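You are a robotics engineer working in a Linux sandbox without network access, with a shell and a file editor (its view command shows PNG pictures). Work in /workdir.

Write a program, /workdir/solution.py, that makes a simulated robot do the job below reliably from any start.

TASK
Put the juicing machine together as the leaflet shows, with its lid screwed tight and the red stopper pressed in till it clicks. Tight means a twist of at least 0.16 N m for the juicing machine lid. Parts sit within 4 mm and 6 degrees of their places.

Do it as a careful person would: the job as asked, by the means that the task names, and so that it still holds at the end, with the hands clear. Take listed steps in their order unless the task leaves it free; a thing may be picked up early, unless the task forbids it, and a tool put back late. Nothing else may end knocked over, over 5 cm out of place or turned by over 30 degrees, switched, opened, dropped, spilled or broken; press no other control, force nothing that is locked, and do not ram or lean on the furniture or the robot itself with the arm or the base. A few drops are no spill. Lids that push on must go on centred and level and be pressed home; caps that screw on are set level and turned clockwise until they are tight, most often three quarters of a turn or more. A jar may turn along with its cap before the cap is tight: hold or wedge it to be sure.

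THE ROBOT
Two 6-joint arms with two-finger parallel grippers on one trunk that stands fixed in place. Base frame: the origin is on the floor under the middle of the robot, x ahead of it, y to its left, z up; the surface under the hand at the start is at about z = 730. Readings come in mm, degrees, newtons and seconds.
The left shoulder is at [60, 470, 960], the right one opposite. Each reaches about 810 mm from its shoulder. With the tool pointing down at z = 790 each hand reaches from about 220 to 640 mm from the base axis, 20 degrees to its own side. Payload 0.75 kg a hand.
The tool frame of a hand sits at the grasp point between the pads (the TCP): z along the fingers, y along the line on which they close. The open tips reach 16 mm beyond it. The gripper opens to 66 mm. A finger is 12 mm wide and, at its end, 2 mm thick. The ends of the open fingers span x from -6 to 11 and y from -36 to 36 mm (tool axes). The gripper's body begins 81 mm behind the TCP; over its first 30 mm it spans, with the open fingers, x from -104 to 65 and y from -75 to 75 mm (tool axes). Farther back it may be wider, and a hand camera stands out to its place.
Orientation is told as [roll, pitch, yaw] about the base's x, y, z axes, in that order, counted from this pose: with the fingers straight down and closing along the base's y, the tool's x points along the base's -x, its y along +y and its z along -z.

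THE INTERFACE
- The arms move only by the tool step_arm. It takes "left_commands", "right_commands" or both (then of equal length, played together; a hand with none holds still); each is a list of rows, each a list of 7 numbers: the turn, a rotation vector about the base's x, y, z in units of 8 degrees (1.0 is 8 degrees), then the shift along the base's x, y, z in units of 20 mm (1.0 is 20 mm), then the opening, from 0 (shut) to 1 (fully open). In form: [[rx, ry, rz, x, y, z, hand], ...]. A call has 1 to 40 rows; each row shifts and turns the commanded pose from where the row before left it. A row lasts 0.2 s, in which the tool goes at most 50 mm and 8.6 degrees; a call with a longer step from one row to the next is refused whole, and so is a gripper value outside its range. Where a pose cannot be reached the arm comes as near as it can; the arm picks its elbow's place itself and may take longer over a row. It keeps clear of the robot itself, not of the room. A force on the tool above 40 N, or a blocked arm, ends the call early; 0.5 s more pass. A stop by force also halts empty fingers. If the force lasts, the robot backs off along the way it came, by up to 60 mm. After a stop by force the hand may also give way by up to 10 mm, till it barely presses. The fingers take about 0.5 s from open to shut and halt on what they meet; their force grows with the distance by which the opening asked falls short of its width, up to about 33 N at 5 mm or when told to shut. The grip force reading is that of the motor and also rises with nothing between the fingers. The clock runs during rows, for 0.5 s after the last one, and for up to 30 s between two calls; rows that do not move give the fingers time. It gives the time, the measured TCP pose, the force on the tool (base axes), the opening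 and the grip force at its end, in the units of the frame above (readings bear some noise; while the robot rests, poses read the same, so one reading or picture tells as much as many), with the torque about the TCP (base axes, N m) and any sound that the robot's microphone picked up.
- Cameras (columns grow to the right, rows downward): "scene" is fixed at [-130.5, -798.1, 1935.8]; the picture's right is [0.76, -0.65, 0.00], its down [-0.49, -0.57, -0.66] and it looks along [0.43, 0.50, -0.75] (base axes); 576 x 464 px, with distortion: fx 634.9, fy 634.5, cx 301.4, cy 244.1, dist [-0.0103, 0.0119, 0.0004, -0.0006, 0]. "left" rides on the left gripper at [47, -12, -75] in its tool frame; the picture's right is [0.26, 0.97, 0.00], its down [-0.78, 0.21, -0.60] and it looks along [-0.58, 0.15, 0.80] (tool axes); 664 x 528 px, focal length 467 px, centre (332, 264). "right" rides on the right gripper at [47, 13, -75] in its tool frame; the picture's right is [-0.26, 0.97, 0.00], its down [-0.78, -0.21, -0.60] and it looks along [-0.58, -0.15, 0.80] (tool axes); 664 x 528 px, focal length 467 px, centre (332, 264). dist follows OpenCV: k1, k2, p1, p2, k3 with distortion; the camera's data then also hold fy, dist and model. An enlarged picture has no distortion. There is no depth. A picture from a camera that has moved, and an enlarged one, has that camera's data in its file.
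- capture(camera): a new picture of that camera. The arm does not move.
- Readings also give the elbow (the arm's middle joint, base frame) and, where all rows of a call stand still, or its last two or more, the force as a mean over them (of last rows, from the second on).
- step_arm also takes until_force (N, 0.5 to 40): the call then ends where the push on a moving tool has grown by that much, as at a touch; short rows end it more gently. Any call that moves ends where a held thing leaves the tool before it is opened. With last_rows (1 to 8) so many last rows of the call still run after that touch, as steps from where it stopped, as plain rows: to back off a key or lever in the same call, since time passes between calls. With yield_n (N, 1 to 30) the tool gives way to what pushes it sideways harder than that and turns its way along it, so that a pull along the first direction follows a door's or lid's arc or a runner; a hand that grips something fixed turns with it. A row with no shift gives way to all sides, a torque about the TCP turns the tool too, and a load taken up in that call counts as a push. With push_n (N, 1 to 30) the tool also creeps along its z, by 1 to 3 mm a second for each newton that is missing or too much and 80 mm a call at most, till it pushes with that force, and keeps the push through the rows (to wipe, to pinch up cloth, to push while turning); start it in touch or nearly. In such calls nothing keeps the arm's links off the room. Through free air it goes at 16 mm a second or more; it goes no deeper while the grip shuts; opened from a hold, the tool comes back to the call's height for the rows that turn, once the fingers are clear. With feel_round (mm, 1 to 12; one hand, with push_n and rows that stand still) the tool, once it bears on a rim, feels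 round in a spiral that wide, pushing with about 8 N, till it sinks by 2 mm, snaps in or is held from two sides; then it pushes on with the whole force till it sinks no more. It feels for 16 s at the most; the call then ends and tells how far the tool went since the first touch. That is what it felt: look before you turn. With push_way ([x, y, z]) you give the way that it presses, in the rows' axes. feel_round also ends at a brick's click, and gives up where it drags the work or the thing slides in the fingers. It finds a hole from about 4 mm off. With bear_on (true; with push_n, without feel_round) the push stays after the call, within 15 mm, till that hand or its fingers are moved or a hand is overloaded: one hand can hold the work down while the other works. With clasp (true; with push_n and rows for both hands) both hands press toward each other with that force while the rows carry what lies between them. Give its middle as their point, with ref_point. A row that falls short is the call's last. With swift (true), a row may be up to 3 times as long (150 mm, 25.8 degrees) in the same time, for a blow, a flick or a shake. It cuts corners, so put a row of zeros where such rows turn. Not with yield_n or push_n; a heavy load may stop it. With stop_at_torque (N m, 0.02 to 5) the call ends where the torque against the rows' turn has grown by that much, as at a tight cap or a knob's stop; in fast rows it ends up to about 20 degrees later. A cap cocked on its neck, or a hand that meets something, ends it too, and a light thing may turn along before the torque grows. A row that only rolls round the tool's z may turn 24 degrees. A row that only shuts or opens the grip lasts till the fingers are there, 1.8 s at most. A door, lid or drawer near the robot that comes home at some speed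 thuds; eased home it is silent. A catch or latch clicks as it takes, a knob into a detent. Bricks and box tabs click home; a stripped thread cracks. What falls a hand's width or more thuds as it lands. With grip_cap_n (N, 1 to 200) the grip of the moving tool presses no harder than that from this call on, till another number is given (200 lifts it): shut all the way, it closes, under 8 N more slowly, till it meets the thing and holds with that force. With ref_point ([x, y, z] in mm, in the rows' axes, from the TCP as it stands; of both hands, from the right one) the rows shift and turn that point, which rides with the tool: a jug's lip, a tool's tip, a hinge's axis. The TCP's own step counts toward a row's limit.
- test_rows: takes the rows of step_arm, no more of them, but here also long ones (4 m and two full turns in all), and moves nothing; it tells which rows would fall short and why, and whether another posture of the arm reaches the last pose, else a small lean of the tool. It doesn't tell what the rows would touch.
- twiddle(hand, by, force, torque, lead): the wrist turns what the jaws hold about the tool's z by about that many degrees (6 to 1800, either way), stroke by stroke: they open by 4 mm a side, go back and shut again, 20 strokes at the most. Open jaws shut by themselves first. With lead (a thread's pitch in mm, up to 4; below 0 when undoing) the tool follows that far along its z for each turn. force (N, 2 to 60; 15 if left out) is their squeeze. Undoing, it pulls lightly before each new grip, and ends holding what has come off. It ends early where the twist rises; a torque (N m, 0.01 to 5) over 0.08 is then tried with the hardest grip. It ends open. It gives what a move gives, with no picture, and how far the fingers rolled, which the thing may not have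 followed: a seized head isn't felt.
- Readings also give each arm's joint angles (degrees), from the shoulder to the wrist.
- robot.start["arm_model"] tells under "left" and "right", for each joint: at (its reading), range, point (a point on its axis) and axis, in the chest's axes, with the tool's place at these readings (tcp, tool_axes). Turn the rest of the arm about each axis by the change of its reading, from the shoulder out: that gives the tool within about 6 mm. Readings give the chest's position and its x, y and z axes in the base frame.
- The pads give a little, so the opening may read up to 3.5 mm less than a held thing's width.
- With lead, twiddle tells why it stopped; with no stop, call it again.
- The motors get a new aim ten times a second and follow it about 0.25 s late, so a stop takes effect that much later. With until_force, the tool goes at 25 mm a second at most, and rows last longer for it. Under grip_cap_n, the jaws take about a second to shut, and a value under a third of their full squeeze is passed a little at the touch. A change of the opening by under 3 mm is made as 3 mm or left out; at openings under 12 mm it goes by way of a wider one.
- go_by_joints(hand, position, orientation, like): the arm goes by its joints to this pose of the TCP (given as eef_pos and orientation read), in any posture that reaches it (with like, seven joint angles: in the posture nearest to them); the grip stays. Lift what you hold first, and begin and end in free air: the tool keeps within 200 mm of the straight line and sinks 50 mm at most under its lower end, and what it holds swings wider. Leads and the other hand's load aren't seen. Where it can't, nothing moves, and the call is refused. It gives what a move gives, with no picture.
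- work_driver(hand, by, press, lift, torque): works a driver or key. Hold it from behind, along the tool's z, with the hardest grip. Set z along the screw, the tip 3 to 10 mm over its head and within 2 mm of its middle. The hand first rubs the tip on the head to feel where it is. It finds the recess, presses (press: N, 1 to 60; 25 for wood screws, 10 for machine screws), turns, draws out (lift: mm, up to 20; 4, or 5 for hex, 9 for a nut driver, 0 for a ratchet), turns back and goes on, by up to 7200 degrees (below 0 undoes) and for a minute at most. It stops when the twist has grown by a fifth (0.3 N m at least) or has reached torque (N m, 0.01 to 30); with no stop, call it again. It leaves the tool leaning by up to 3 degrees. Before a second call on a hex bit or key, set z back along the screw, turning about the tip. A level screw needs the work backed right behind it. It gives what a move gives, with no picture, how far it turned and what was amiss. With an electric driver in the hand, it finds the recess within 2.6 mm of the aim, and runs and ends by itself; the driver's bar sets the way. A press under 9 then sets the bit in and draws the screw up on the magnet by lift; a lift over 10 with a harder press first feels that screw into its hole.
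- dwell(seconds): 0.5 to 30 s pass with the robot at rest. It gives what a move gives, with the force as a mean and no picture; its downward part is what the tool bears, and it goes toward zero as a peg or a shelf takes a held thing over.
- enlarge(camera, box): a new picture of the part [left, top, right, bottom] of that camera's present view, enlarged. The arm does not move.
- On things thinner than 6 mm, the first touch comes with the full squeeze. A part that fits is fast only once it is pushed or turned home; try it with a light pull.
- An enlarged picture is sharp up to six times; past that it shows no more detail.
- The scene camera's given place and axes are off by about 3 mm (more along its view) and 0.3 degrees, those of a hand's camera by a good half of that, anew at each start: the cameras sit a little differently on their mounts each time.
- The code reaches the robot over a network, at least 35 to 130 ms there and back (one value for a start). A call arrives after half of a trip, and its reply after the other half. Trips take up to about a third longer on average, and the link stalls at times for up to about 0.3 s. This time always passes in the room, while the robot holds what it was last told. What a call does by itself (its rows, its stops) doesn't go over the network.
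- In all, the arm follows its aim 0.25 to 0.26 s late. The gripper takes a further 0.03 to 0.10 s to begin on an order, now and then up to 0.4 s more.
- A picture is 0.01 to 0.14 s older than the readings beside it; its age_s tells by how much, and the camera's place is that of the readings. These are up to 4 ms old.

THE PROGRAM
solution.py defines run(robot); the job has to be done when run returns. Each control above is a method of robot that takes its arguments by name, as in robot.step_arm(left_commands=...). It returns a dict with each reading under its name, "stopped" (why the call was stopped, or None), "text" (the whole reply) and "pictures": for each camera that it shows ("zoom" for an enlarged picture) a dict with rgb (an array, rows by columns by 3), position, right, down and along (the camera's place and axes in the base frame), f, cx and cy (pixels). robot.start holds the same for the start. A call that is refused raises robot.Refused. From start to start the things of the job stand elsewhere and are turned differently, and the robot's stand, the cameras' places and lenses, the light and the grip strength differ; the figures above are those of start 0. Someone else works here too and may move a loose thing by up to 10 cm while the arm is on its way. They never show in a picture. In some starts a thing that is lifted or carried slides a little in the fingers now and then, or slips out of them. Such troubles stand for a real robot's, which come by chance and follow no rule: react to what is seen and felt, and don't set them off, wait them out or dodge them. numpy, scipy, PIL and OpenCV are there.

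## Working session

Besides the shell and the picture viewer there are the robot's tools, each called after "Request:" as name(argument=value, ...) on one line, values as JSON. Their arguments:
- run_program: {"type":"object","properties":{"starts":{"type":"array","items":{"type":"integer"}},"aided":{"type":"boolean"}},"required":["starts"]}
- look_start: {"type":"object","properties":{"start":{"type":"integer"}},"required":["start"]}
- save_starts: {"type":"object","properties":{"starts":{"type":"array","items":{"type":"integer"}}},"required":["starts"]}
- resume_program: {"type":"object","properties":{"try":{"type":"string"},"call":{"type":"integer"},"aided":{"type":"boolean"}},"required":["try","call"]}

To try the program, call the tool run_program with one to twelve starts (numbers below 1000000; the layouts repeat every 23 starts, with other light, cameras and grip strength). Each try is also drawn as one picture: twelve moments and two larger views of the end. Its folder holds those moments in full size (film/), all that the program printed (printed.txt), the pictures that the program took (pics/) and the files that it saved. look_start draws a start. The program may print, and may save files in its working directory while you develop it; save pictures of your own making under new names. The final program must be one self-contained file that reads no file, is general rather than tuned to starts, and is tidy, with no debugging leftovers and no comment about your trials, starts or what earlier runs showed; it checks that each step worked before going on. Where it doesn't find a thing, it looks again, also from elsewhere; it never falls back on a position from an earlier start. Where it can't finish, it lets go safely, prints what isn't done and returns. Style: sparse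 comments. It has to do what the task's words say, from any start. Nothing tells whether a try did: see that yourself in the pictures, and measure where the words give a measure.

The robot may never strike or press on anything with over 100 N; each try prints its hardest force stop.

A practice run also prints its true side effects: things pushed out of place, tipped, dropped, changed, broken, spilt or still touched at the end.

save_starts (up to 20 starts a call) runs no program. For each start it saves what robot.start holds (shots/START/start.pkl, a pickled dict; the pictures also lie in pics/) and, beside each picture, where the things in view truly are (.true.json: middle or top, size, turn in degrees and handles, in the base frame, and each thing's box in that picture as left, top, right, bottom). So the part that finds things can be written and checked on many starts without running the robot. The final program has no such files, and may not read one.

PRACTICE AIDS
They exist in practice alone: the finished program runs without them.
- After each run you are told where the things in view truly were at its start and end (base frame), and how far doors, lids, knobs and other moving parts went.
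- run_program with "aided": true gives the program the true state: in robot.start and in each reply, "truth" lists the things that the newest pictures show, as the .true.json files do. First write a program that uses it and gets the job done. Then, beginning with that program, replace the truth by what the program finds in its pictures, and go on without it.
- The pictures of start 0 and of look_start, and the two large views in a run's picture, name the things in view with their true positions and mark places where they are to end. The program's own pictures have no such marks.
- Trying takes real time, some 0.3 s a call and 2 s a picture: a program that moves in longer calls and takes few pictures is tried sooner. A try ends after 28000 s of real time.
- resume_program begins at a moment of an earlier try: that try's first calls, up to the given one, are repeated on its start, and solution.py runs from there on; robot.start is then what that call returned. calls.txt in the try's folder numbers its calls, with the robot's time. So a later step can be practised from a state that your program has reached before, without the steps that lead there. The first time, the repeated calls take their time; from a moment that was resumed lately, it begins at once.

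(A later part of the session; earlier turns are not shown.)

```bash
cd /workdir; ls; ls dev; wc -l dev/p*.py
```

```text
dev
mont.py
pics
runs
shots
solution.py
start0
L.sh
S.sh
__pycache__
c1.py
c2.py
c3.py
c4.py
c5.py
c6.py
c7.py
c8.py
c9.py
d1.py
d2.py
d3.py
d4.py
d5.py
devlib.py
dry.py
dryall.sh
f0.py
f1.py
f2.py
f3.py
f4.py
g1.py
g2.py
g3.py
harness.py
l1.py
old_p7.txt
p1_geometry.py
p2_shapes.py
p3_vision.py
p4_world.py
p5_motion.py
p6_find.py
p7_job.py
resid.sh
s1.py
sol_full.py
t1.py
t2.py
t3.py
t4.py
x0.py
  242 dev/p1_geometry.py
   95 dev/p2_shapes.py
  172 dev/p3_vision.py
  253 dev/p4_world.py
  239 dev/p5_motion.py
  115 dev/p6_find.py
  609 dev/p7_job.py
 1725 total
```

```bash
cd /workdir; cat dev/p1_geometry.py dev/p2_shapes.py
```

```text
"""Assembles the juicing machine in the order of its leaflet.

Every part is a known shape whose edges are fitted to the pictures. One Kalman filter holds the
poses of all parts together with the errors of the two arms and of the cameras, so that each
picture, from whichever camera, tells where the hands and the parts really are.
Lengths are in mm; angles are in degrees, except in twists, which turn by radians.
"""
import cv2
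import numpy as np
from scipy.sparse.csgraph import dijkstra
from scipy.spatial import ConvexHull, cKDTree
from scipy.spatial.transform import Rotation

TABLE, TRAY = 730.0, 735.0
UP = np.array([0.0, 0.0, 1.0])
DOWN_POSE = np.diag([-1.0, 1.0, -1.0])
DEG = np.pi / 180


# ---------------------------------------------------------------- geometry

def turn(vector):
    return Rotation.from_rotvec(vector).as_matrix()


def about(axis, angle):
    i, j = {"x": (1, 2), "y": (2, 0), "z": (0, 1)}[axis]
    cos, sin = np.cos(np.multiply(angle, DEG)), np.sin(np.multiply(angle, DEG))
    axes = np.tile(np.eye(3), np.shape(angle) + (1, 1))
    axes[..., i, i], axes[..., i, j], axes[..., j, i], axes[..., j, j] = cos, -sin, sin, cos
    return axes


def frame(point=(0, 0, 0), axes=np.eye(3)):
    pose = np.tile(np.eye(4), np.broadcast_shapes(np.shape(point)[:-1], np.shape(axes)[:-2]) + (1, 1))
    pose[..., :3, :3], pose[..., :3, 3] = axes, point
    return pose


def spun(angle):
    return frame(axes=about("z", angle))


def inverse(pose):
    return np.linalg.inv(pose)


def carry(pose, points):
    return np.asarray(points, float) @ pose[:3, :3].T + pose[:3, 3]


def twisted(pose, twist):
    """The pose shifted by twist[:3] and turned about its own origin by twist[3:]."""
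    return frame(pose[:3, 3] + twist[:3], turn(twist[3:]) @ pose[:3, :3])


def twist_between(start, end):
    spin = Rotation.from_matrix(end[:3, :3] @ start[:3, :3].T).as_rotvec()
    return np.r_[end[:3, 3] - start[:3, 3], spin]


def shifted(pose, by):
    return frame(pose[..., :3, 3] + by, pose[..., :3, :3])


def norm(vector):
    return float(np.linalg.norm(vector))


def unit(vector):
    return np.asarray(vector, float) / max(norm(vector), 1e-9)


def bearing(vector):
    return float(np.arctan2(vector[1], vector[0]) / DEG)


def wrapped(angle):
    return (angle + 180) % 360 - 180


def tilt_of(pose):
    return float(np.arccos(np.clip(pose[2, 2], -1, 1)) / DEG)


def polar(radius, angle, z=0.0):
    return np.array([radius * np.cos(angle * DEG), radius * np.sin(angle * DEG), z])


def lever(offset):
    """Carries a twist over to a point that lies at this offset from its centre."""
    x, y, z = offset
    matrix = np.eye(6)
    matrix[:3, 3:] = [[0, z, -y], [-z, 0, x], [y, -x, 0]]
    return matrix


def both(axes):
    return np.kron(np.eye(2), axes)


def spread(mm, degrees):
    return np.r_[np.ones(3) * mm, np.ones(3) * np.multiply(degrees, DEG)]


class Lathe:
    """A surface of revolution about an upright axis, given by its (radius, height) profile."""

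    def __init__(self, profile, at=(0, 0), opaque=True):
        self.profile = np.array(profile, float)
        self.at = np.r_[at[:2], 0.0]
        self.opaque = opaque

    def hides(self, eye, rays, ends):
        eye = eye - self.at
        (r0, z0), (r1, z1) = self.profile[:-1].T, self.profile[1:].T
        z1 = np.where(abs(z1 - z0) < 0.02, z0 + 0.02, z1)
        slope = (r1 - r0) / (z1 - z0)
        start, rate = r0 + slope * (eye[2] - z0), slope * rays[:, 2:]
        a = (rays[:, :2] ** 2).sum(1)[:, None] - rate ** 2
        b = (rays[:, :2] @ eye[:2])[:, None] - start * rate
        square = b * b - a * (eye[:2] @ eye[:2] - start ** 2)
        root, a = np.sqrt(np.maximum(square, 0)), np.where(abs(a) < 1e-9, 1e-9, a)
        hit = np.zeros(len(rays), bool)
        for t in ((-b - root) / a, (-b + root) / a):
            z = eye[2] + t * rays[:, 2:]
            hit |= ((square > 0) & (t > 0) & (t < ends[:, None]) & ((z - z0) * (z - z1) <= 0)).any(1)
        return hit

    def skin(self, step):
        points = []
        for start, end in zip(self.profile[:-1], self.profile[1:]):
            for radius, z in np.linspace(start, end, int(norm(end - start) / step) + 2):
                angle = np.linspace(0, 2 * np.pi, int(2 * np.pi * radius / step) + 1, endpoint=False)
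                points.append(np.stack([radius * np.cos(angle), radius * np.sin(angle), z + 0 * angle], 1))
        return np.concatenate(points) + self.at

    def corners(self):
        return np.array([polar(r, a, z) + self.at for r, z in self.profile for a in range(0, 360, 30)])


class Hull:
    """A convex solid."""

    def __init__(self, points, margin=0.0):
        self.points = np.array(points, float)
        self.planes = np.unique(ConvexHull(self.points).equations.round(5), axis=0)
        self.margin = margin
        self.opaque = True

    def hides(self, eye, rays, ends):
        height = self.planes[:, :3] @ eye + self.planes[:, 3] - self.margin
        rate = rays @ self.planes[:, :3].T
        t = -height / np.where(abs(rate) < 1e-9, 1e-9, rate)
        enter = np.where(rate <= -1e-9, t, -np.inf).max(1)
        leave = np.where(rate > -1e-9, t, np.inf).min(1)
        return (enter < np.minimum(leave, ends)) & (enter > 0)

    def skin(self, step):
        points = []
        for corners in self.points[ConvexHull(self.points).simplices]:
            n = int(np.linalg.norm(corners - np.roll(corners, 1, 0), axis=1).max() / step) + 1
            points.append(np.array([(i, j, n - i - j) for i in range(n + 1) for j in range(n + 1 - i)]) / n @ corners)
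        return np.concatenate(points)

    def corners(self):
        return self.points


def box(xs, ys, zs, angle=0.0):
    return np.array([[x, y, z] for x in xs for y in ys for z in zs], float) @ about("z", angle).T


def box_edges(xs, ys, zs, angle=0.0):
    points = box(xs, ys, zs, angle)
    pairs = [(0, 4), (1, 5), (2, 6), (3, 7), (4, 5), (6, 7), (4, 6), (5, 7)]
    return [points[list(pair)] for pair in pairs]


class Shape:
    """Solids, and the edges that show in pictures: rings, straight lines and outlines of cones.

    A ring is (radius, height[, x, y[, from angle, to angle]]), a cone (r0, z0, r1, z1[, x, y]).
    """

    def __init__(self, solids, rings=(), cones=(), lines=()):
        self.solids = solids
        self.rings = [tuple(ring) + (0, 0, 0, 360)[len(ring) - 2:] for ring in rings]
        self.cones = [tuple(cone) + (0, 0)[len(cone) - 4:] for cone in cones]
        self.lines = [np.array(line[i:i + 2], float) for line in lines for i in range(len(line) - 1)]
        self.corners = np.concatenate([solid.corners() for solid in solids])
        self.middle = (self.corners.min(0) + self.corners.max(0)) / 2
        self.size = np.linalg.norm(self.corners - self.middle, axis=1).max()
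        self.height = self.corners[:, 2].max()
        self.radius = np.hypot(*self.corners[:, :2].T).max()
        self.skins = {}

    def edges(self, eye, step):
        """Points about one step apart on all edges seen from the eye, with tangents and edge numbers."""
        pieces = []
        for radius, z, x, y, first, last in self.rings:
            count = max(int((last - first) * DEG * radius / step), int((last - first) / 24), 2)
            angle = (first + (np.arange(count) + 0.5) / count * (last - first)) * DEG
            cos, sin = np.cos(angle), np.sin(angle)
            pieces.append((np.stack([x + radius * cos, y + radius * sin, z + 0 * cos], 1),
                           np.stack([-sin, cos, 0 * cos], 1)))
        lines = list(self.lines)
        for r0, z0, r1, z1, x, y in self.cones:
            away = eye[:2] - (x, y)
            ratio = (r0 + (r1 - r0) / (z1 - z0) * (eye[2] - z0)) / max(norm(away), 1e-6)
            for side in (-1, 1):
                angle = bearing(away) + side * np.arccos(np.clip(ratio, -1, 1)) / DEG
                ends = np.array([polar(r0, angle, z0), polar(r1, angle, z1)]) + (x, y, 0)
                lines.append(ends if abs(ratio) < 0.97 else ends[[0, 0]])
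        for start, end in lines:
            count = int(norm(end - start) / step)
            along = (np.arange(count)[:, None] + 0.5) / max(count, 1)
            pieces.append((start + along * (end - start), np.tile(unit(end - start), (count, 1))))
        numbers = np.concatenate([np.full(len(piece[0]), i) for i, piece in enumerate(pieces)])
        return np.concatenate([p[0] for p in pieces]), np.concatenate([p[1] for p in pieces]), numbers

    def hides(self, pose, eye, points, slack=2.5):
        """Which of the points this shape hides from the eye."""
        back = inverse(pose)
        eye = carry(back, eye)
        rays = carry(back, points) - eye
        length = np.linalg.norm(rays, axis=1)
        along = np.clip(rays @ (self.middle - eye) / length ** 2, 0, 1)
        near = np.linalg.norm(eye + along[:, None] * rays - self.middle, axis=1) < self.size + 5
        hidden = np.zeros(len(points), bool)
        if near.any():
            for solid in self.solids:
                if solid.opaque:
                    hidden[near] |= solid.hides(eye, rays[near], 1 - slack / length[near])
        return hidden

    def skin(self, step):
        """Points about one step apart all over the surface."""
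        if step not in self.skins:
            points = np.concatenate([solid.skin(step) for solid in self.solids])
            self.skins[step] = points[np.unique(np.round(points / (0.8 * step)), axis=0, return_index=True)[1]]
        return self.skins[step]
# ---------------------------------------------------------------- the parts

DECK = 140.0
JUICE_SIDE, PULP_SIDE = 215.0, 145.0
SPOUT_RADIUS, SPOUT_TOP = 109.5, 24.0
RING_RADIUS, PLATE_TOP = 125.3, 11.0


def tray_shape():
    solids, lines = [Hull(box((-174, 174), (-159, 159), (0, 4.5)))], []
    for angle, half, side in ((0, 175, 140), (90, 160, 155), (180, 175, 140), (270, 160, 155)):
        solids.append(Hull(box((half - 2.7, half - 0.3), (-side - 10, side + 10), (0, 8.7), angle)))
        lines += [box([half - inset], (-side, side), [z], angle) for inset, z in ((0, 9), (3, 9), (0, 0.5))]
    return Shape(solids, lines=lines)


def base_shape():
    half = [(-153, 105), (-148, 117), (-136, 121.6), (-55, 121.6), (58.3, 62.8), (71, 47), (76.5, 22)]
    outline = half + [(x, -y) for x, y in half[::-1]]
    seats = [tuple(polar(RING_RADIUS, side)[:2]) for side in (JUICE_SIDE, PULP_SIDE)]
    solids = [Hull([(x, y, z) for x, y in outline for z in (0, 10)]),
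              Lathe([(66, 10), (69.4, 22), (69.4, DECK), (9.6, DECK), (9.6, 156), (7.3, 157), (7.3, 183), (0, 186)]),
              Lathe([(69.4, DECK), (69.4, 156), (65, 156), (65, DECK)])]
    solids += [Lathe([(42.5, 10), (42.5, 15), (39, 15), (39, 10)], at) for at in seats]
    rings = [(69.6, 128.6), (7.7, 183.2), (10, 155.7)]
    rings += [(r, 156.1, 0, 0, *span) for r in (65.0, 69.5) for span in ((-132, 132), (158, 202))]
    rings += [(r, z, *at) for at in seats for r, z in ((42.4, 14.7), (39.4, 14.3))]
    lines = [[(x, y, z) for x, y in outline + outline[:1]] for z in (3.7, 9.8)]
    return Shape(solids, rings, [(71, 40, 70.8, 120), (7.6, 158, 7.6, 182), (10, 143, 10, 155)], lines)


def bowl_shape():
    pulp, juice = ((62, 115), (-10.5, 10.5), (1.2, 21.5), PULP_SIDE), ((62, 99), (-10.5, 10.5), (1.2, 16.5), JUICE_SIDE)
    x, y, _ = polar(SPOUT_RADIUS, JUICE_SIDE)
    solids = [Lathe([(15.5, 0), (62.5, 0), (64.5, 85), (61.5, 85), (59, 5), (15.5, 5), (15.5, 0)], opaque=False),
              Hull(box(*pulp)), Hull(box(*juice)),
              Lathe([(7, 0), (11.5, 0), (11.5, SPOUT_TOP), (7, SPOUT_TOP), (7, 0)], (x, y))]
    rings = [(64.7, 84.7), (61.5, 85), (62.3, 0.8), (58.5, 5.3), (15.5, 2.7),
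             (11.6, 24.2, x, y), (7.2, 24.1, x, y), (11.2, -0.5, x, y)]
    return Shape(solids, rings, [(62.5, 0, 64.5, 85), (11.5, 0, 11.5, 23, x, y)], box_edges(*pulp) + box_edges(*juice))


def cage_shape():
    hoops = [Lathe([(53, 52.5), (57.7, 52.5), (57.7, 62), (53, 61), (53, 52.5)]),
             Lathe([(47, 0), (55.7, 1), (55.7, 8), (47, 8), (47, 0)])]
    bars = Lathe([(54, 8), (56, 53)], opaque=False)
    rings = [(57.8, 62), (53, 60.8), (53.2, 52.5), (57.5, 52.3), (55.8, 8), (47, 8), (55.5, 1.6), (47.2, 0.3)]
    return Shape(hoops + [bars], rings)


CUP_PROFILE = [(0, 0), (36.5, 0), (43, 95), (40, 95), (33.7, 4), (0, 4)]
SHAPES = {
    "base": base_shape(),
    "beaker": Shape([Lathe(CUP_PROFILE, opaque=False)],
                    [(43, 95), (40, 95), (41.8, 72), (40.5, 51.8), (39, 29.8), (36.4, 0), (33.9, 4.5)],
                    [(36.5, 0, 43, 95)]),
    "cup": Shape([Lathe(CUP_PROFILE)], [(42.9, 95), (40, 95), (36.5, 0.5)], [(36.3, 0, 42.8, 95)]),
    "sieve": Shape([Lathe([(0, 0), (25, 0), (38, 17), (38.5, 26.5), (46, 26.5), (46, 31), (35.5, 31), (34, 18),
                           (23.5, 2.5), (0, 2.5)])],
                   [(46, 31), (35.5, 31.1), (45.8, 26.6), (34, 18), (38, 17), (25, 0)], [(25, 0, 37, 16)]),
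    "bowl": bowl_shape(),
    "seal": Shape([Lathe([(10.5, 1.5), (15, 0), (15, 5), (18.6, 5), (19, 19), (10.5, 19), (10.5, 1.5)])],
                  [(19, 19), (10.5, 19.1), (18.6, 5), (10.7, 1.7)], [(18.8, 5, 19, 19)]),
    "cage": cage_shape(),
    "strainer": Shape([Lathe([(30, 0), (39, 1), (39, 8), (50.5, 67.5), (59, 67.5), (59.3, 74), (48.8, 74),
                              (47.5, 65.5), (37, 8), (30, 8), (30, 0)])],
                      [(59.3, 74), (48.8, 74), (58.8, 67.5), (47.5, 65.5), (38.7, 7.5), (39.2, 1.4)],
                      [(39.4, 8, 50.4, 67)]),
    "auger": Shape([Lathe([(0, 0), (26.4, 0), (33, 30), (34, 49.6), (20, 57.4), (10.8, 57.4), (10.7, 78), (0, 80)])],
                   [(10.7, 78), (10.9, 57.4), (34, 49.7), (27, 0.3)], [(10.9, 58, 10.9, 78)]),
    "lid": Shape([Lathe([(66, 0), (70.3, 0), (70.3, 15), (60, 14.8), (66, 0)]),
                  Lathe([(60, 14.8), (27, 15.5), (27, 81), (24, 81), (24, 12)], opaque=False)],
                 [(70.2, 15), (60, 14.8), (69.8, -0.5), (26.8, 79.8), (24, 80), (27, 15.5)], [(27, 15, 27, 80)]),
    "hopper": Shape([Lathe([(27.8, 1), (31.3, 0), (31, 17), (54.6, 43), (53, 44), (28, 18), (23, 17.5), (23, 14),
                            (28, 14), (27.8, 1)])],
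                    [(54.6, 43.3), (22.8, 17.5), (31.4, 0.2), (27.8, 1)], [(31.3, 0, 31, 16), (30.6, 17, 54.5, 43)]),
    "pusher": Shape([Lathe([(0, 0), (21.3, 1), (21.3, 52), (27.6, 52), (28, 55.8), (14, 56.8), (16.8, 84.3),
                            (13, 89.7), (0, 90)])],
                    [(27.8, 56.2), (27.5, 51.5), (16.8, 84.3), (13, 89.7), (14, 56.8), (21.8, 1.8)],
                    [(21.3, 2, 21.3, 52), (14, 57, 16.9, 84)]),
    "stopper": Shape([Lathe([(0, 0), (6.6, 0), (6.6, 14), (10.8, 14), (10.8, 29.5), (9, 31.4), (0, 31.4)])],
                     [(6.6, 0.4), (10.9, 14.1), (10.2, 31.5)], [(6.7, 1, 6.7, 14), (10.9, 14, 10.9, 30)]),
    "tray": tray_shape(),
}


def finger_shape(side):
    sections = [(16, -6, 7, 0, 2.5), (-40, -23, 24, 5, 24), (-50, -27, 28, 6, 26), (-71, -20, 20, 7, 26)]
    return Shape([Hull([(x, side * y, z) for z, x0, x1, y0, y1 in sections for x in (x0, x1) for y in (y0, y1)], 2.0)])


FINGERS = {side: finger_shape(side) for side in (-1, 1)}
PALM = Shape([Hull(box((-22, 30), (-75, 75), (-100, -71)), 2.0), Hull(box((-42, 28), (-32, 32), (-215, -100)), 2.0),
              Hull(box((-118, -42), (-24, 24), (-152, -108)), 2.0)])
LINK = Shape([Hull(box((-28, 28), (-32, 32), (-20, 320)))])
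```

```bash
cd /workdir; cat dev/p3_vision.py dev/p4_world.py
```

```text
# ---------------------------------------------------------------- pictures

class Picture:
    """A picture with its edge maps. Its pose has x to the right, y down and z along the view."""
    BINS = 8

    def __init__(self, data):
        self.f, self.centre = float(data["f"]), np.array([data["cx"], data["cy"]]) - 0.5
        axes = np.stack([data["right"], data["down"], data["along"]], 1)
        self.pose = frame(data["position"], Rotation.from_matrix(axes).as_matrix())
        self.rgb = np.ascontiguousarray(data["rgb"][..., :3])
        if data.get("dist") is not None:
            lens = np.array([[self.f, 0, self.centre[0]], [0, data.get("fy", self.f), self.centre[1]], [0, 0, 1]])
            plain = np.array([[self.f, 0, self.centre[0]], [0, self.f, self.centre[1]], [0, 0, 1]])
            self.rgb = cv2.undistort(self.rgb, lens, np.array(data["dist"], float), None, plain)
        self.size = np.array(self.rgb.shape[1::-1])
        level = cv2.GaussianBlur(np.log(self.rgb.astype(np.float32) + 25), (0, 0), 1.0)
        gx, gy = (cv2.Sobel(level, -1, i, 1 - i, scale=1 / 8) for i in (1, 0))
        self.tensor = np.dstack([(gx * gx).sum(2), (gx * gy).sum(2), (gy * gy).sum(2)])
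        self.grain = max(float(np.sqrt(np.median(self.tensor[..., 0] + self.tensor[..., 2]))), 0.004)
        self.ridges, self.maps = None, {}

    def project(self, pose, points):
        local = (points - pose[:3, 3]) @ pose[:3, :3]
        depth = np.maximum(local[..., 2], 1e-3)
        return self.centre + self.f * local[..., :2] / depth[..., None], local[..., 2]

    def rays(self, pose, pixels):
        flat = (np.asarray(pixels, float) - self.centre) / self.f
        return np.concatenate([flat, np.ones(flat.shape[:-1] + (1,))], -1) @ pose[:3, :3].T

    def inside(self, pixels, border=4):
        return ((pixels > border) & (pixels < self.size - 1 - border)).all(-1)

    def quality(self, strength):
        over = np.maximum(strength - 1.2 * self.grain, 0)
        return over / (over + 2.0 * self.grain)

    def crossings(self, pixels, normals, reach):
        """Offsets and qualities of the edges that cross each normal."""
        offsets = np.arange(-reach - 1, reach + 1.1, 1.0)
        along = normals[:, ::-1] * (1, -1)
        tensor = 0
        for slide in (-1.5, 0, 1.5):
            at = ((pixels + slide * along)[:, None] + offsets[:, None] * normals[:, None]).astype(np.float32)
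            tensor = tensor + cv2.remap(self.tensor, at[..., 0], at[..., 1], cv2.INTER_LINEAR) / 3
        nx, ny = normals[:, :1], normals[:, 1:]
        across = tensor[..., 0] * nx * nx + 2 * tensor[..., 1] * nx * ny + tensor[..., 2] * ny * ny
        strength = np.sqrt(np.maximum(across - 4 * (tensor[..., 0] + tensor[..., 2] - across), 0))
        before, here, after = strength[:, :-2], strength[:, 1:-1], strength[:, 2:]
        peak = (here >= before) & (here > after)
        fine = (after - before) / np.maximum(4 * here - 2 * before - 2 * after, 1e-9)
        quality = self.quality(here) * peak
        best = np.argsort(-quality, axis=1)[:, :4]
        return np.take_along_axis(offsets[1:-1] + fine * peak, best, 1), np.take_along_axis(quality, best, 1)

    def edge_map(self, blur):
        """For each direction, how near each pixel is to an edge; texture counts for little."""
        if self.ridges is None:
            xx, xy, yy = np.moveaxis(self.tensor, 2, 0)
            angle = 0.5 * np.arctan2(2 * xy, xx - yy)
            strength = np.sqrt(np.hypot(xx - yy, 2 * xy))
            rows, columns = np.indices(strength.shape, np.float32)
            dx, dy = np.cos(angle), np.sin(angle)
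            thin = np.ones(strength.shape, bool)
            for way in (-1, 1):
                thin &= strength >= cv2.remap(strength, columns + way * dx, rows + way * dy, cv2.INTER_LINEAR)
            weight, place = self.quality(strength) * thin, angle / np.pi * self.BINS
            half = self.BINS / 2
            self.ridges = [np.uint8(255 * weight * np.clip(1.6 - abs((place - k + half) % self.BINS - half) * 1.2, 0, 1))
                           for k in range(self.BINS)]
        if blur not in self.maps:
            maps = np.array([cv2.GaussianBlur(np.float32(ridge), (0, 0), blur) for ridge in self.ridges])
            maps = np.minimum(maps * np.float32(blur * 2.5 / 255), 1)
            maps -= maps.mean(0)
            maps[:, [0, -1]] = maps[:, :, [0, -1]] = 0
            self.maps[blur] = np.int8(np.round(127 * maps))
        return self.maps[blur]

    def match(self, pixels, normals, blur):
        """Edge evidence at the pixels (any leading axes) for edges with these normals."""
        maps = self.edge_map(blur)
        bins = np.round(np.arctan2(normals[..., 1], normals[..., 0]) / np.pi * self.BINS).astype(np.int32) % self.BINS
        x = np.clip(pixels[..., 0] + 0.5, 0, self.size[0] - 1).astype(np.int32)
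        y = np.clip(pixels[..., 1] + 0.5, 0, self.size[1] - 1).astype(np.int32)
        return maps.ravel()[(bins * self.size[1] + y) * self.size[0] + x] / np.float32(127)


class Edges:
    """The visible edge points of some bodies in one picture, and how they move with each body."""

    def __init__(self, picture, eye, bodies, screens, spacing=5.0, border=4):
        rows = []
        for owner, (shape, pose) in enumerate(bodies):
            middle = carry(pose, shape.middle)
            away = norm(middle - eye[:3, 3])
            pixel, depth = picture.project(eye, middle)
            if away > 2 * shape.size and (depth < 0 or not picture.inside(pixel, -2 * picture.f * shape.size / depth)):
                continue
            step = max(spacing * max(away, 100) / picture.f, 0.8)
            points, tangents, numbers = shape.edges(carry(inverse(pose), eye[:3, 3]), step)
            rows.append(np.c_[carry(pose, points), tangents @ pose[:3, :3].T, np.full(len(points), owner), numbers,
                              np.full(len(points), step), np.tile(pose[:3, 3], (len(points), 1))])
        rows = np.concatenate(rows) if rows else np.zeros((0, 12))
        pixels, depth = picture.project(eye, rows[:, :3])
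        rows = rows[(depth > 30) & picture.inside(pixels, border)]
        for shape, pose in screens:
            if len(rows):
                rows = rows[~shape.hides(pose, eye[:3, 3], rows[:, :3])]
        self.points, self.owner, self.number = rows[:, :3], rows[:, 6].astype(int), rows[:, 7].astype(int)
        self.pixels, self.depth = picture.project(eye, self.points)
        flat = (self.pixels - picture.centre) / picture.f
        slope = (eye[:3, :2].T - flat[:, :, None] * eye[:3, 2]) * (picture.f / self.depth)[:, None, None]
        tangents = np.einsum("nij,nj->ni", slope, rows[:, 3:6])
        length = np.linalg.norm(tangents, axis=1) + 1e-9
        self.normals = tangents[:, ::-1] * (1, -1) / length[:, None]
        self.scale = picture.f / self.depth
        self.length = rows[:, 8] * length / self.scale
        self.by_body = np.concatenate([slope, np.cross((self.points - rows[:, 9:])[:, None], slope)], 2)
        self.by_eye = -np.concatenate([slope, np.cross((self.points - eye[:3, 3])[:, None], slope)], 2)


def search(picture, edges, motion, rng, keep=6):
    """Likely values of unit-normal unknowns that shift the edge points by motion (points, 2, unknowns)."""
    chosen = rng.permutation(len(motion))[:450]
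    pixels, normals = edges.pixels[chosen].astype(np.float32), edges.normals[chosen]
    flat = motion[chosen].reshape(2 * len(chosen), -1)
    _, sizes, ways = np.linalg.svd(flat / np.sqrt(len(chosen)), full_matrices=False)
    ways, sizes = ways[sizes > 0.25], sizes[sizes > 0.25]
    if not len(sizes) or sizes[0] < 1.2:
        return [np.zeros(motion.shape[2])]
    shift = (flat @ ways.T).T.astype(np.float32)
    count = 4000 if sizes[0] > 12 else 700
    tries = rng.normal(size=(count, len(sizes))) * np.where(sizes > 0.2 * sizes[0], 1.2, 0.5)
    tries[0] = 0
    for blur in [6, 6, 3, 3, 1.5, 1.5, 1.5][0 if sizes[0] > 12 else 2 if sizes[0] > 4 else 4:]:
        at = pixels + (tries.astype(np.float32) @ shift).reshape(len(tries), -1, 2)
        score = picture.match(at, normals, blur).mean(1) - 0.002 * (tries ** 2).sum(1)
        best = []
        for i in np.argsort(-score)[:300]:
            if all(norm((tries[i] - other) * sizes) > 1.5 * blur for other in best):
                best.append(tries[i])
                if len(best) == 12:
                    break
        best = np.array(best)
        parents = best[(len(best) * rng.random(600) ** 2).astype(int)]
        tries = np.r_[best, parents + rng.normal(size=parents.shape) * np.minimum(0.45 * blur / sizes, 0.5)]
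    return [np.zeros(motion.shape[2])] + list(best[:keep] @ ways)


def settle(picture, edges, motion, start, prior, widths=(2.0, 1.4, 1.0, 0.8), reach=6):
    """Fits the edge points to the picture's edges, from this start, against a unit-normal prior at `prior`.

    Returns the unknowns, their information matrix, each point's support and the fit's merit.
    """
    rate = np.einsum("ni,nik->nk", edges.normals, motion)
    offsets, quality = picture.crossings(edges.pixels + motion @ start, edges.normals, reach)
    offsets = offsets + (rate @ start)[:, None]
    # The points of an edge share the model's error, so a whole edge counts as a few readings at most.
    edge = edges.owner * 100 + edges.number
    stretch = np.maximum(np.bincount(edge, edges.length)[edge] / 3, 15)
    noise = (0.3 ** 2 + (0.3 * edges.scale) ** 2) * np.maximum(stretch / np.maximum(edges.length, 0.05), 1)
    values = start
    for width in np.repeat(widths, 2):
        width = np.hypot(width, 0.22 * edges.scale)[:, None]
        weights = quality * np.exp(-0.5 * ((offsets - (rate @ values)[:, None]) / width) ** 2)
        share = weights / (weights.sum(1, keepdims=True) + 0.2)
        information = np.eye(len(start)) + rate.T @ (rate * (share.sum(1) / noise)[:, None])
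        values = np.linalg.solve(information, prior + rate.T @ ((share * offsets).sum(1) / noise))
    support = weights.max(1)
    merit = (support * np.minimum(edges.length * edges.scale, 8)).sum() / 12 - 0.5 * norm(values - prior) ** 2
    return values, information, support, merit
# ---------------------------------------------------------------- what is where

UPPER_ARM, FOREARM, WRIST = 305.9, 300.0, 200.0
JOINT_RANGE = np.array([(-170, 170), (-85, 78), (19, 160), (-168, 168), (20, 122), (-171, 171)])
FULL_GAP = 66.0
STRAY = spread(1.3, 0.25)
SEEN = 0.25


class Body:
    """A thing or camera with an estimated pose. Its six unknowns are a twist in its parent's axes."""

    def __init__(self, world, name, shape=None):
        self.name, self.shape = name, shape
        self.unknowns = world.allot(self, 6)
        self.parent = self.local = None
        self.vague = False

    @property
    def pose(self):
        return self.parent.pose @ self.local if self.parent else self.local

    @property
    def place(self):
        return self.pose[:3, 3]

    def slope(self):
        """How the pose in the room moves with the unknowns of the whole world."""
        if not self.parent:
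            return self.unknowns
        above = self.parent.pose
        return both(above[:3, :3]) @ self.unknowns + lever(self.place - above[:3, 3]) @ self.parent.slope()

    def absorb(self, change):
        if self.local is not None:
            self.local = twisted(self.local, self.unknowns @ change)


class Arm:
    """An arm whose joints are off their readings by fixed angles, and whose hand strays a little besides."""

    def __init__(self, world, name, side):
        self.name, self.side = name, side
        self.shoulder = np.array([60.0, 470.0 * side, 960.0])
        self.unknowns = world.allot(self, 12)
        self.offsets, self.stray, self.lag = np.zeros((3, 6))
        self.read = self.pose = self.load = None
        self.gap, self.opening = FULL_GAP, 1.0

    def joints(self, poses):
        wrist = poses[..., :3, 3] - WRIST * poses[..., :3, 2] - self.shoulder
        cos = ((wrist ** 2).sum(-1) - UPPER_ARM ** 2 - FOREARM ** 2) / (2 * UPPER_ARM * FOREARM)
        bend = np.arccos(np.clip(cos, -1, 1))
        lift = np.arctan2(np.hypot(wrist[..., 0], wrist[..., 1]), wrist[..., 2]) \
            - np.arctan2(FOREARM * np.sin(bend), UPPER_ARM + FOREARM * np.cos(bend))
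        waist = np.arctan2(wrist[..., 1], wrist[..., 0])
        rest = about("y", -(lift + bend) / DEG) @ about("z", -waist / DEG) @ poses[..., :3, :3]
        return np.stack([waist, lift, bend, np.arctan2(rest[..., 1, 2], rest[..., 0, 2]),
                         np.arccos(np.clip(rest[..., 2, 2], -1, 1)),
                         np.arctan2(rest[..., 2, 1], -rest[..., 2, 0])], -1) / DEG

    def chain(self, joints):
        """The frames after each of the six joints; the last one is the tool's."""
        frames, pose = [], frame(self.shoulder)
        for i, length in enumerate((0, 0, UPPER_ARM, 0, FOREARM, WRIST)):
            pose = pose @ frame((0, 0, length), about("zyyzyz"[i], joints[..., i]))
            frames.append(pose)
        return frames

    def refresh(self):
        self.frames = self.chain(self.joints(self.read) + self.offsets)
        self.pose = twisted(self.frames[5], self.stray)
        self.place = self.pose[:3, 3]

    def reading_for(self, pose):
        return self.chain(self.joints(twisted(pose, -self.stray)) - self.offsets)[5]

    def slack(self, poses):
        """Degrees left to the nearest joint limit; below zero the pose is out of reach."""
        joints = self.joints(poses) - self.offsets
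        return np.minimum(joints - JOINT_RANGE[:, 0], JOINT_RANGE[:, 1] - joints).min(-1)

    def jacobian(self):
        axes = np.array([pose[:3, i] for pose, i in zip(self.frames, (2, 1, 1, 2, 1, 2))])
        arms = self.place - np.array([pose[:3, 3] for pose in self.frames])
        return np.r_[np.cross(axes, arms).T, axes.T] * DEG

    def slope(self):
        return np.c_[self.jacobian(), np.eye(6)] @ self.unknowns

    def absorb(self, change):
        change = self.unknowns @ change
        self.offsets, self.stray = self.offsets + change[:6], self.stray + change[6:]
        self.refresh()

    def solids(self, pose=None):
        pose, frames = (self.pose, self.frames) if pose is None else (pose, self.chain(self.joints(pose)))
        fingers = [(shape, pose @ frame((0, side * self.gap / 2, 0))) for side, shape in FINGERS.items()]
        return fingers + [(PALM, pose), (LINK, frames[3]), (LINK, frames[1])]


class World:
    """The Kalman filter over arms, cameras and things, and the looks that feed it."""
    UNKNOWNS = 2 * 12 + (3 + len(SHAPES) + 1) * 6

    def __init__(self, robot):
        self.robot, self.rng = robot, np.random.default_rng(0)
        self.members, self.used, self.heard = [], 0, ""
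        self.covariance = np.zeros((self.UNKNOWNS, self.UNKNOWNS))
        self.arms = {name: Arm(self, name, side) for name, side in (("left", 1), ("right", -1))}
        self.things = {name: Body(self, name, shape) for name, shape in SHAPES.items() if name != "tray"}
        self.things.update({name: Body(self, name, SHAPES["tray"]) for name in ("left tray", "right tray")})
        self.cameras = {name: Body(self, name) for name in ("scene", "left", "right")}
        self.lenses = {name: Picture(robot.start["pictures"][name]) for name in self.cameras}
        self.note(robot.start)
        self.put(self.cameras["scene"], self.lenses["scene"].pose, np.r_[3, 3, 6, np.full(3, 0.3 * DEG)])
        for name, arm in self.arms.items():
            self.add_noise(arm.unknowns.T, np.r_[1.2, 1.0, 1.2, 2.6, 2.0, 3.5, STRAY])
            mount = arm.pose @ inverse(arm.read) @ self.lenses[name].pose
            self.put(self.cameras[name], mount, np.r_[1.5, 1.5, 3, np.full(3, 0.17 * DEG)], arm)
        self.mounts = {name: camera.local for name, camera in self.cameras.items()}

    def allot(self, member, count):
        self.members.append(member)
        self.used += count
        return np.eye(self.UNKNOWNS)[self.used - count:self.used]

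    def other(self, arm):
        return next(other for other in self.arms.values() if other is not arm)

    def add_noise(self, ways, sigma):
        self.covariance += (ways * sigma) @ (ways * sigma).T

    def absorb(self, change):
        for member in self.members:
            member.absorb(change)

    def note(self, reply):
        self.heard += str(reply.get("heard", ""))
        for name, arm in self.arms.items():
            if name + "_eef_pos" in reply:
                axes = Rotation.from_euler("xyz", reply[name + "_orientation"], degrees=True).as_matrix()
                arm.gap, arm.force = reply[name + "_finger_gap"], np.array(reply[name + "_force"])
                self.moved(arm, frame(reply[name + "_eef_pos"], axes @ DOWN_POSE))

    def moved(self, arm, read):
        if arm.read is not None:
            way = norm(twist_between(arm.read, read) / spread(200, 50))
            kept = np.exp(-way)
            fading = np.eye(self.UNKNOWNS) - (1 - kept) * arm.unknowns[6:].T @ arm.unknowns[6:]
            self.covariance = fading @ self.covariance @ fading.T
            self.add_noise(arm.unknowns.T, np.r_[np.full(6, 0.03 * np.sqrt(way)), STRAY * np.sqrt(1 - kept ** 2)])
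            arm.stray = arm.stray * kept
        arm.read = read
        arm.refresh()

    def put(self, body, pose, sigma, parent=None):
        """Starts the estimate of a body afresh."""
        body.parent, body.local = parent, inverse(parent.pose) @ pose if parent else pose
        others = np.eye(self.UNKNOWNS) - body.unknowns.T @ body.unknowns
        self.covariance = others @ self.covariance @ others
        self.loosen(body, sigma)

    def loosen(self, body, sigma, pivot=None):
        """Adds doubt in the axes and about the origin of the pivot, a pose in the body's parent."""
        pivot = body.local if pivot is None else pivot
        body.vague = body.vague or max(sigma[:3]) >= 1
        self.add_noise(body.unknowns.T @ lever(body.local[:3, 3] - pivot[:3, 3]) @ both(pivot[:3, :3]), sigma)

    def relative_slope(self, body, other):
        if not other:
            return body.slope()
        return both(other.pose[:3, :3]).T @ (body.slope() - lever(body.place - other.place) @ other.slope())

    def attach(self, body, parent):
        """From now on the body rides with the parent; None is the room."""
        pose, slope = body.pose, self.relative_slope(body, parent)
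        change = np.eye(self.UNKNOWNS) + body.unknowns.T @ (slope - body.unknowns)
        self.covariance = change @ self.covariance @ change.T
        body.parent, body.local = parent, inverse(parent.pose) @ pose if parent else pose

    def clicked(self):
        return "click" in self.heard or "snap" in self.heard

    def known(self):
        return [body for body in self.things.values() if body.local is not None]

    def screens(self):
        return [(body.shape, body.pose) for body in self.known()] + sum((a.solids() for a in self.arms.values()), [])

    def shoot(self, name, point=None, width=None):
        """A new picture; with a point, enlarged until it is that wide there."""
        lens, reply = self.lenses[name], None
        if point is not None:
            pixel, depth = lens.project(self.cameras[name].pose, point)
            half = lens.size / 2 * np.clip(width * lens.f / max(depth, 1) / lens.size[1], 1 / 6, 1)
            if half[0] < 0.4 * lens.size[0]:
                pixel = np.clip(pixel, half, lens.size - half)
                reply = self.robot.enlarge(camera=name, box=[int(v) for v in np.r_[pixel - half, pixel + half]])
        picture = Picture(reply["pictures"]["zoom"] if reply else self.robot.capture(camera=name)["pictures"][name])
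        picture.camera = self.cameras[name]
        if name in self.arms:
            self.moved(self.arms[name], picture.pose @ inverse(self.mounts[name]))
        return picture

    def edges(self, picture, bodies):
        edges = Edges(picture, picture.camera.pose, [(body.shape, body.pose) for body in bodies], self.screens())
        motion = edges.by_eye @ picture.camera.slope()
        for owner, body in enumerate(bodies):
            mine = edges.owner == owner
            motion[mine] += edges.by_body[mine] @ body.slope()
        return edges, motion

    def fit(self, picture, bodies):
        """Updates the filter from the edges of these bodies. Returns the share found for each that should show."""
        edges, motion = self.edges(picture, bodies)
        missed = {body: 0.0 for i, body in enumerate(bodies) if (edges.owner == i).sum() >= 12}
        if not missed:
            return {}
        scale = np.sqrt(np.abs(np.diag(self.covariance))) + 1e-5
        sizes, ways = np.linalg.eigh(self.covariance / np.outer(scale, scale))
        root = scale[:, None] * ways * np.sqrt(np.maximum(sizes, 0))
        flat = motion.reshape(-1, self.UNKNOWNS) @ root
        sizes, ways = np.linalg.eigh(flat.T @ flat)
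        root = root @ ways[:, sizes > min(0.01, sizes.max() / 2)]
        motion, zero = motion @ root, np.zeros(root.shape[1])
        fits = sorted((settle(picture, edges, motion, start, zero)
                       for start in search(picture, edges, motion, self.rng)), key=lambda fit: -fit[3])
        values, information, support, merit = fits[0]
        rate = np.einsum("ni,nik->nk", edges.normals, motion) / np.maximum(3, 1.2 * edges.scale)[:, None]
        rival = max([fit[3] for fit in fits if np.mean((rate @ (fit[0] - values)) ** 2) > 1], default=-9)
        if support.mean() < 0.2 or merit < 3 or merit - rival < 0.1 * merit + 1:
            return missed
        self.absorb(root @ values)
        while np.abs(motion @ values).max() > 12 and information is not None:
            edges, motion = self.edges(picture, bodies)
            motion, zero = motion @ root, zero - values
            values, information, support, merit = settle(picture, edges, motion, 0 * zero, zero, (3, 2, 1.4, 1, 0.8), 8)
            self.absorb(root @ values)
        self.covariance -= root @ (np.eye(len(values)) - np.linalg.inv(information)) @ root.T
        return {body: support[edges.owner == i].mean() for i, body in enumerate(bodies) if (edges.owner == i).sum() >= 12}

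    def look(self, name, point=None, width=None):
        """Takes a picture and fits it: first all well-known things together, then the vague ones singly."""
        self.picture = self.shoot(name, point, width)
        for body in self.known():
            self.loosen(body, spread(0.04, (0.02, 0.02, 0)))
        vague = sorted((body for body in self.known() if body.vague), key=lambda body: -body.shape.size)
        found = self.fit(self.picture, [body for body in self.known() if not body.vague])
        for body in vague:
            found.update(self.fit(self.picture, [body]))
            body.vague = found.get(body, 0) < SEEN
        return found
```

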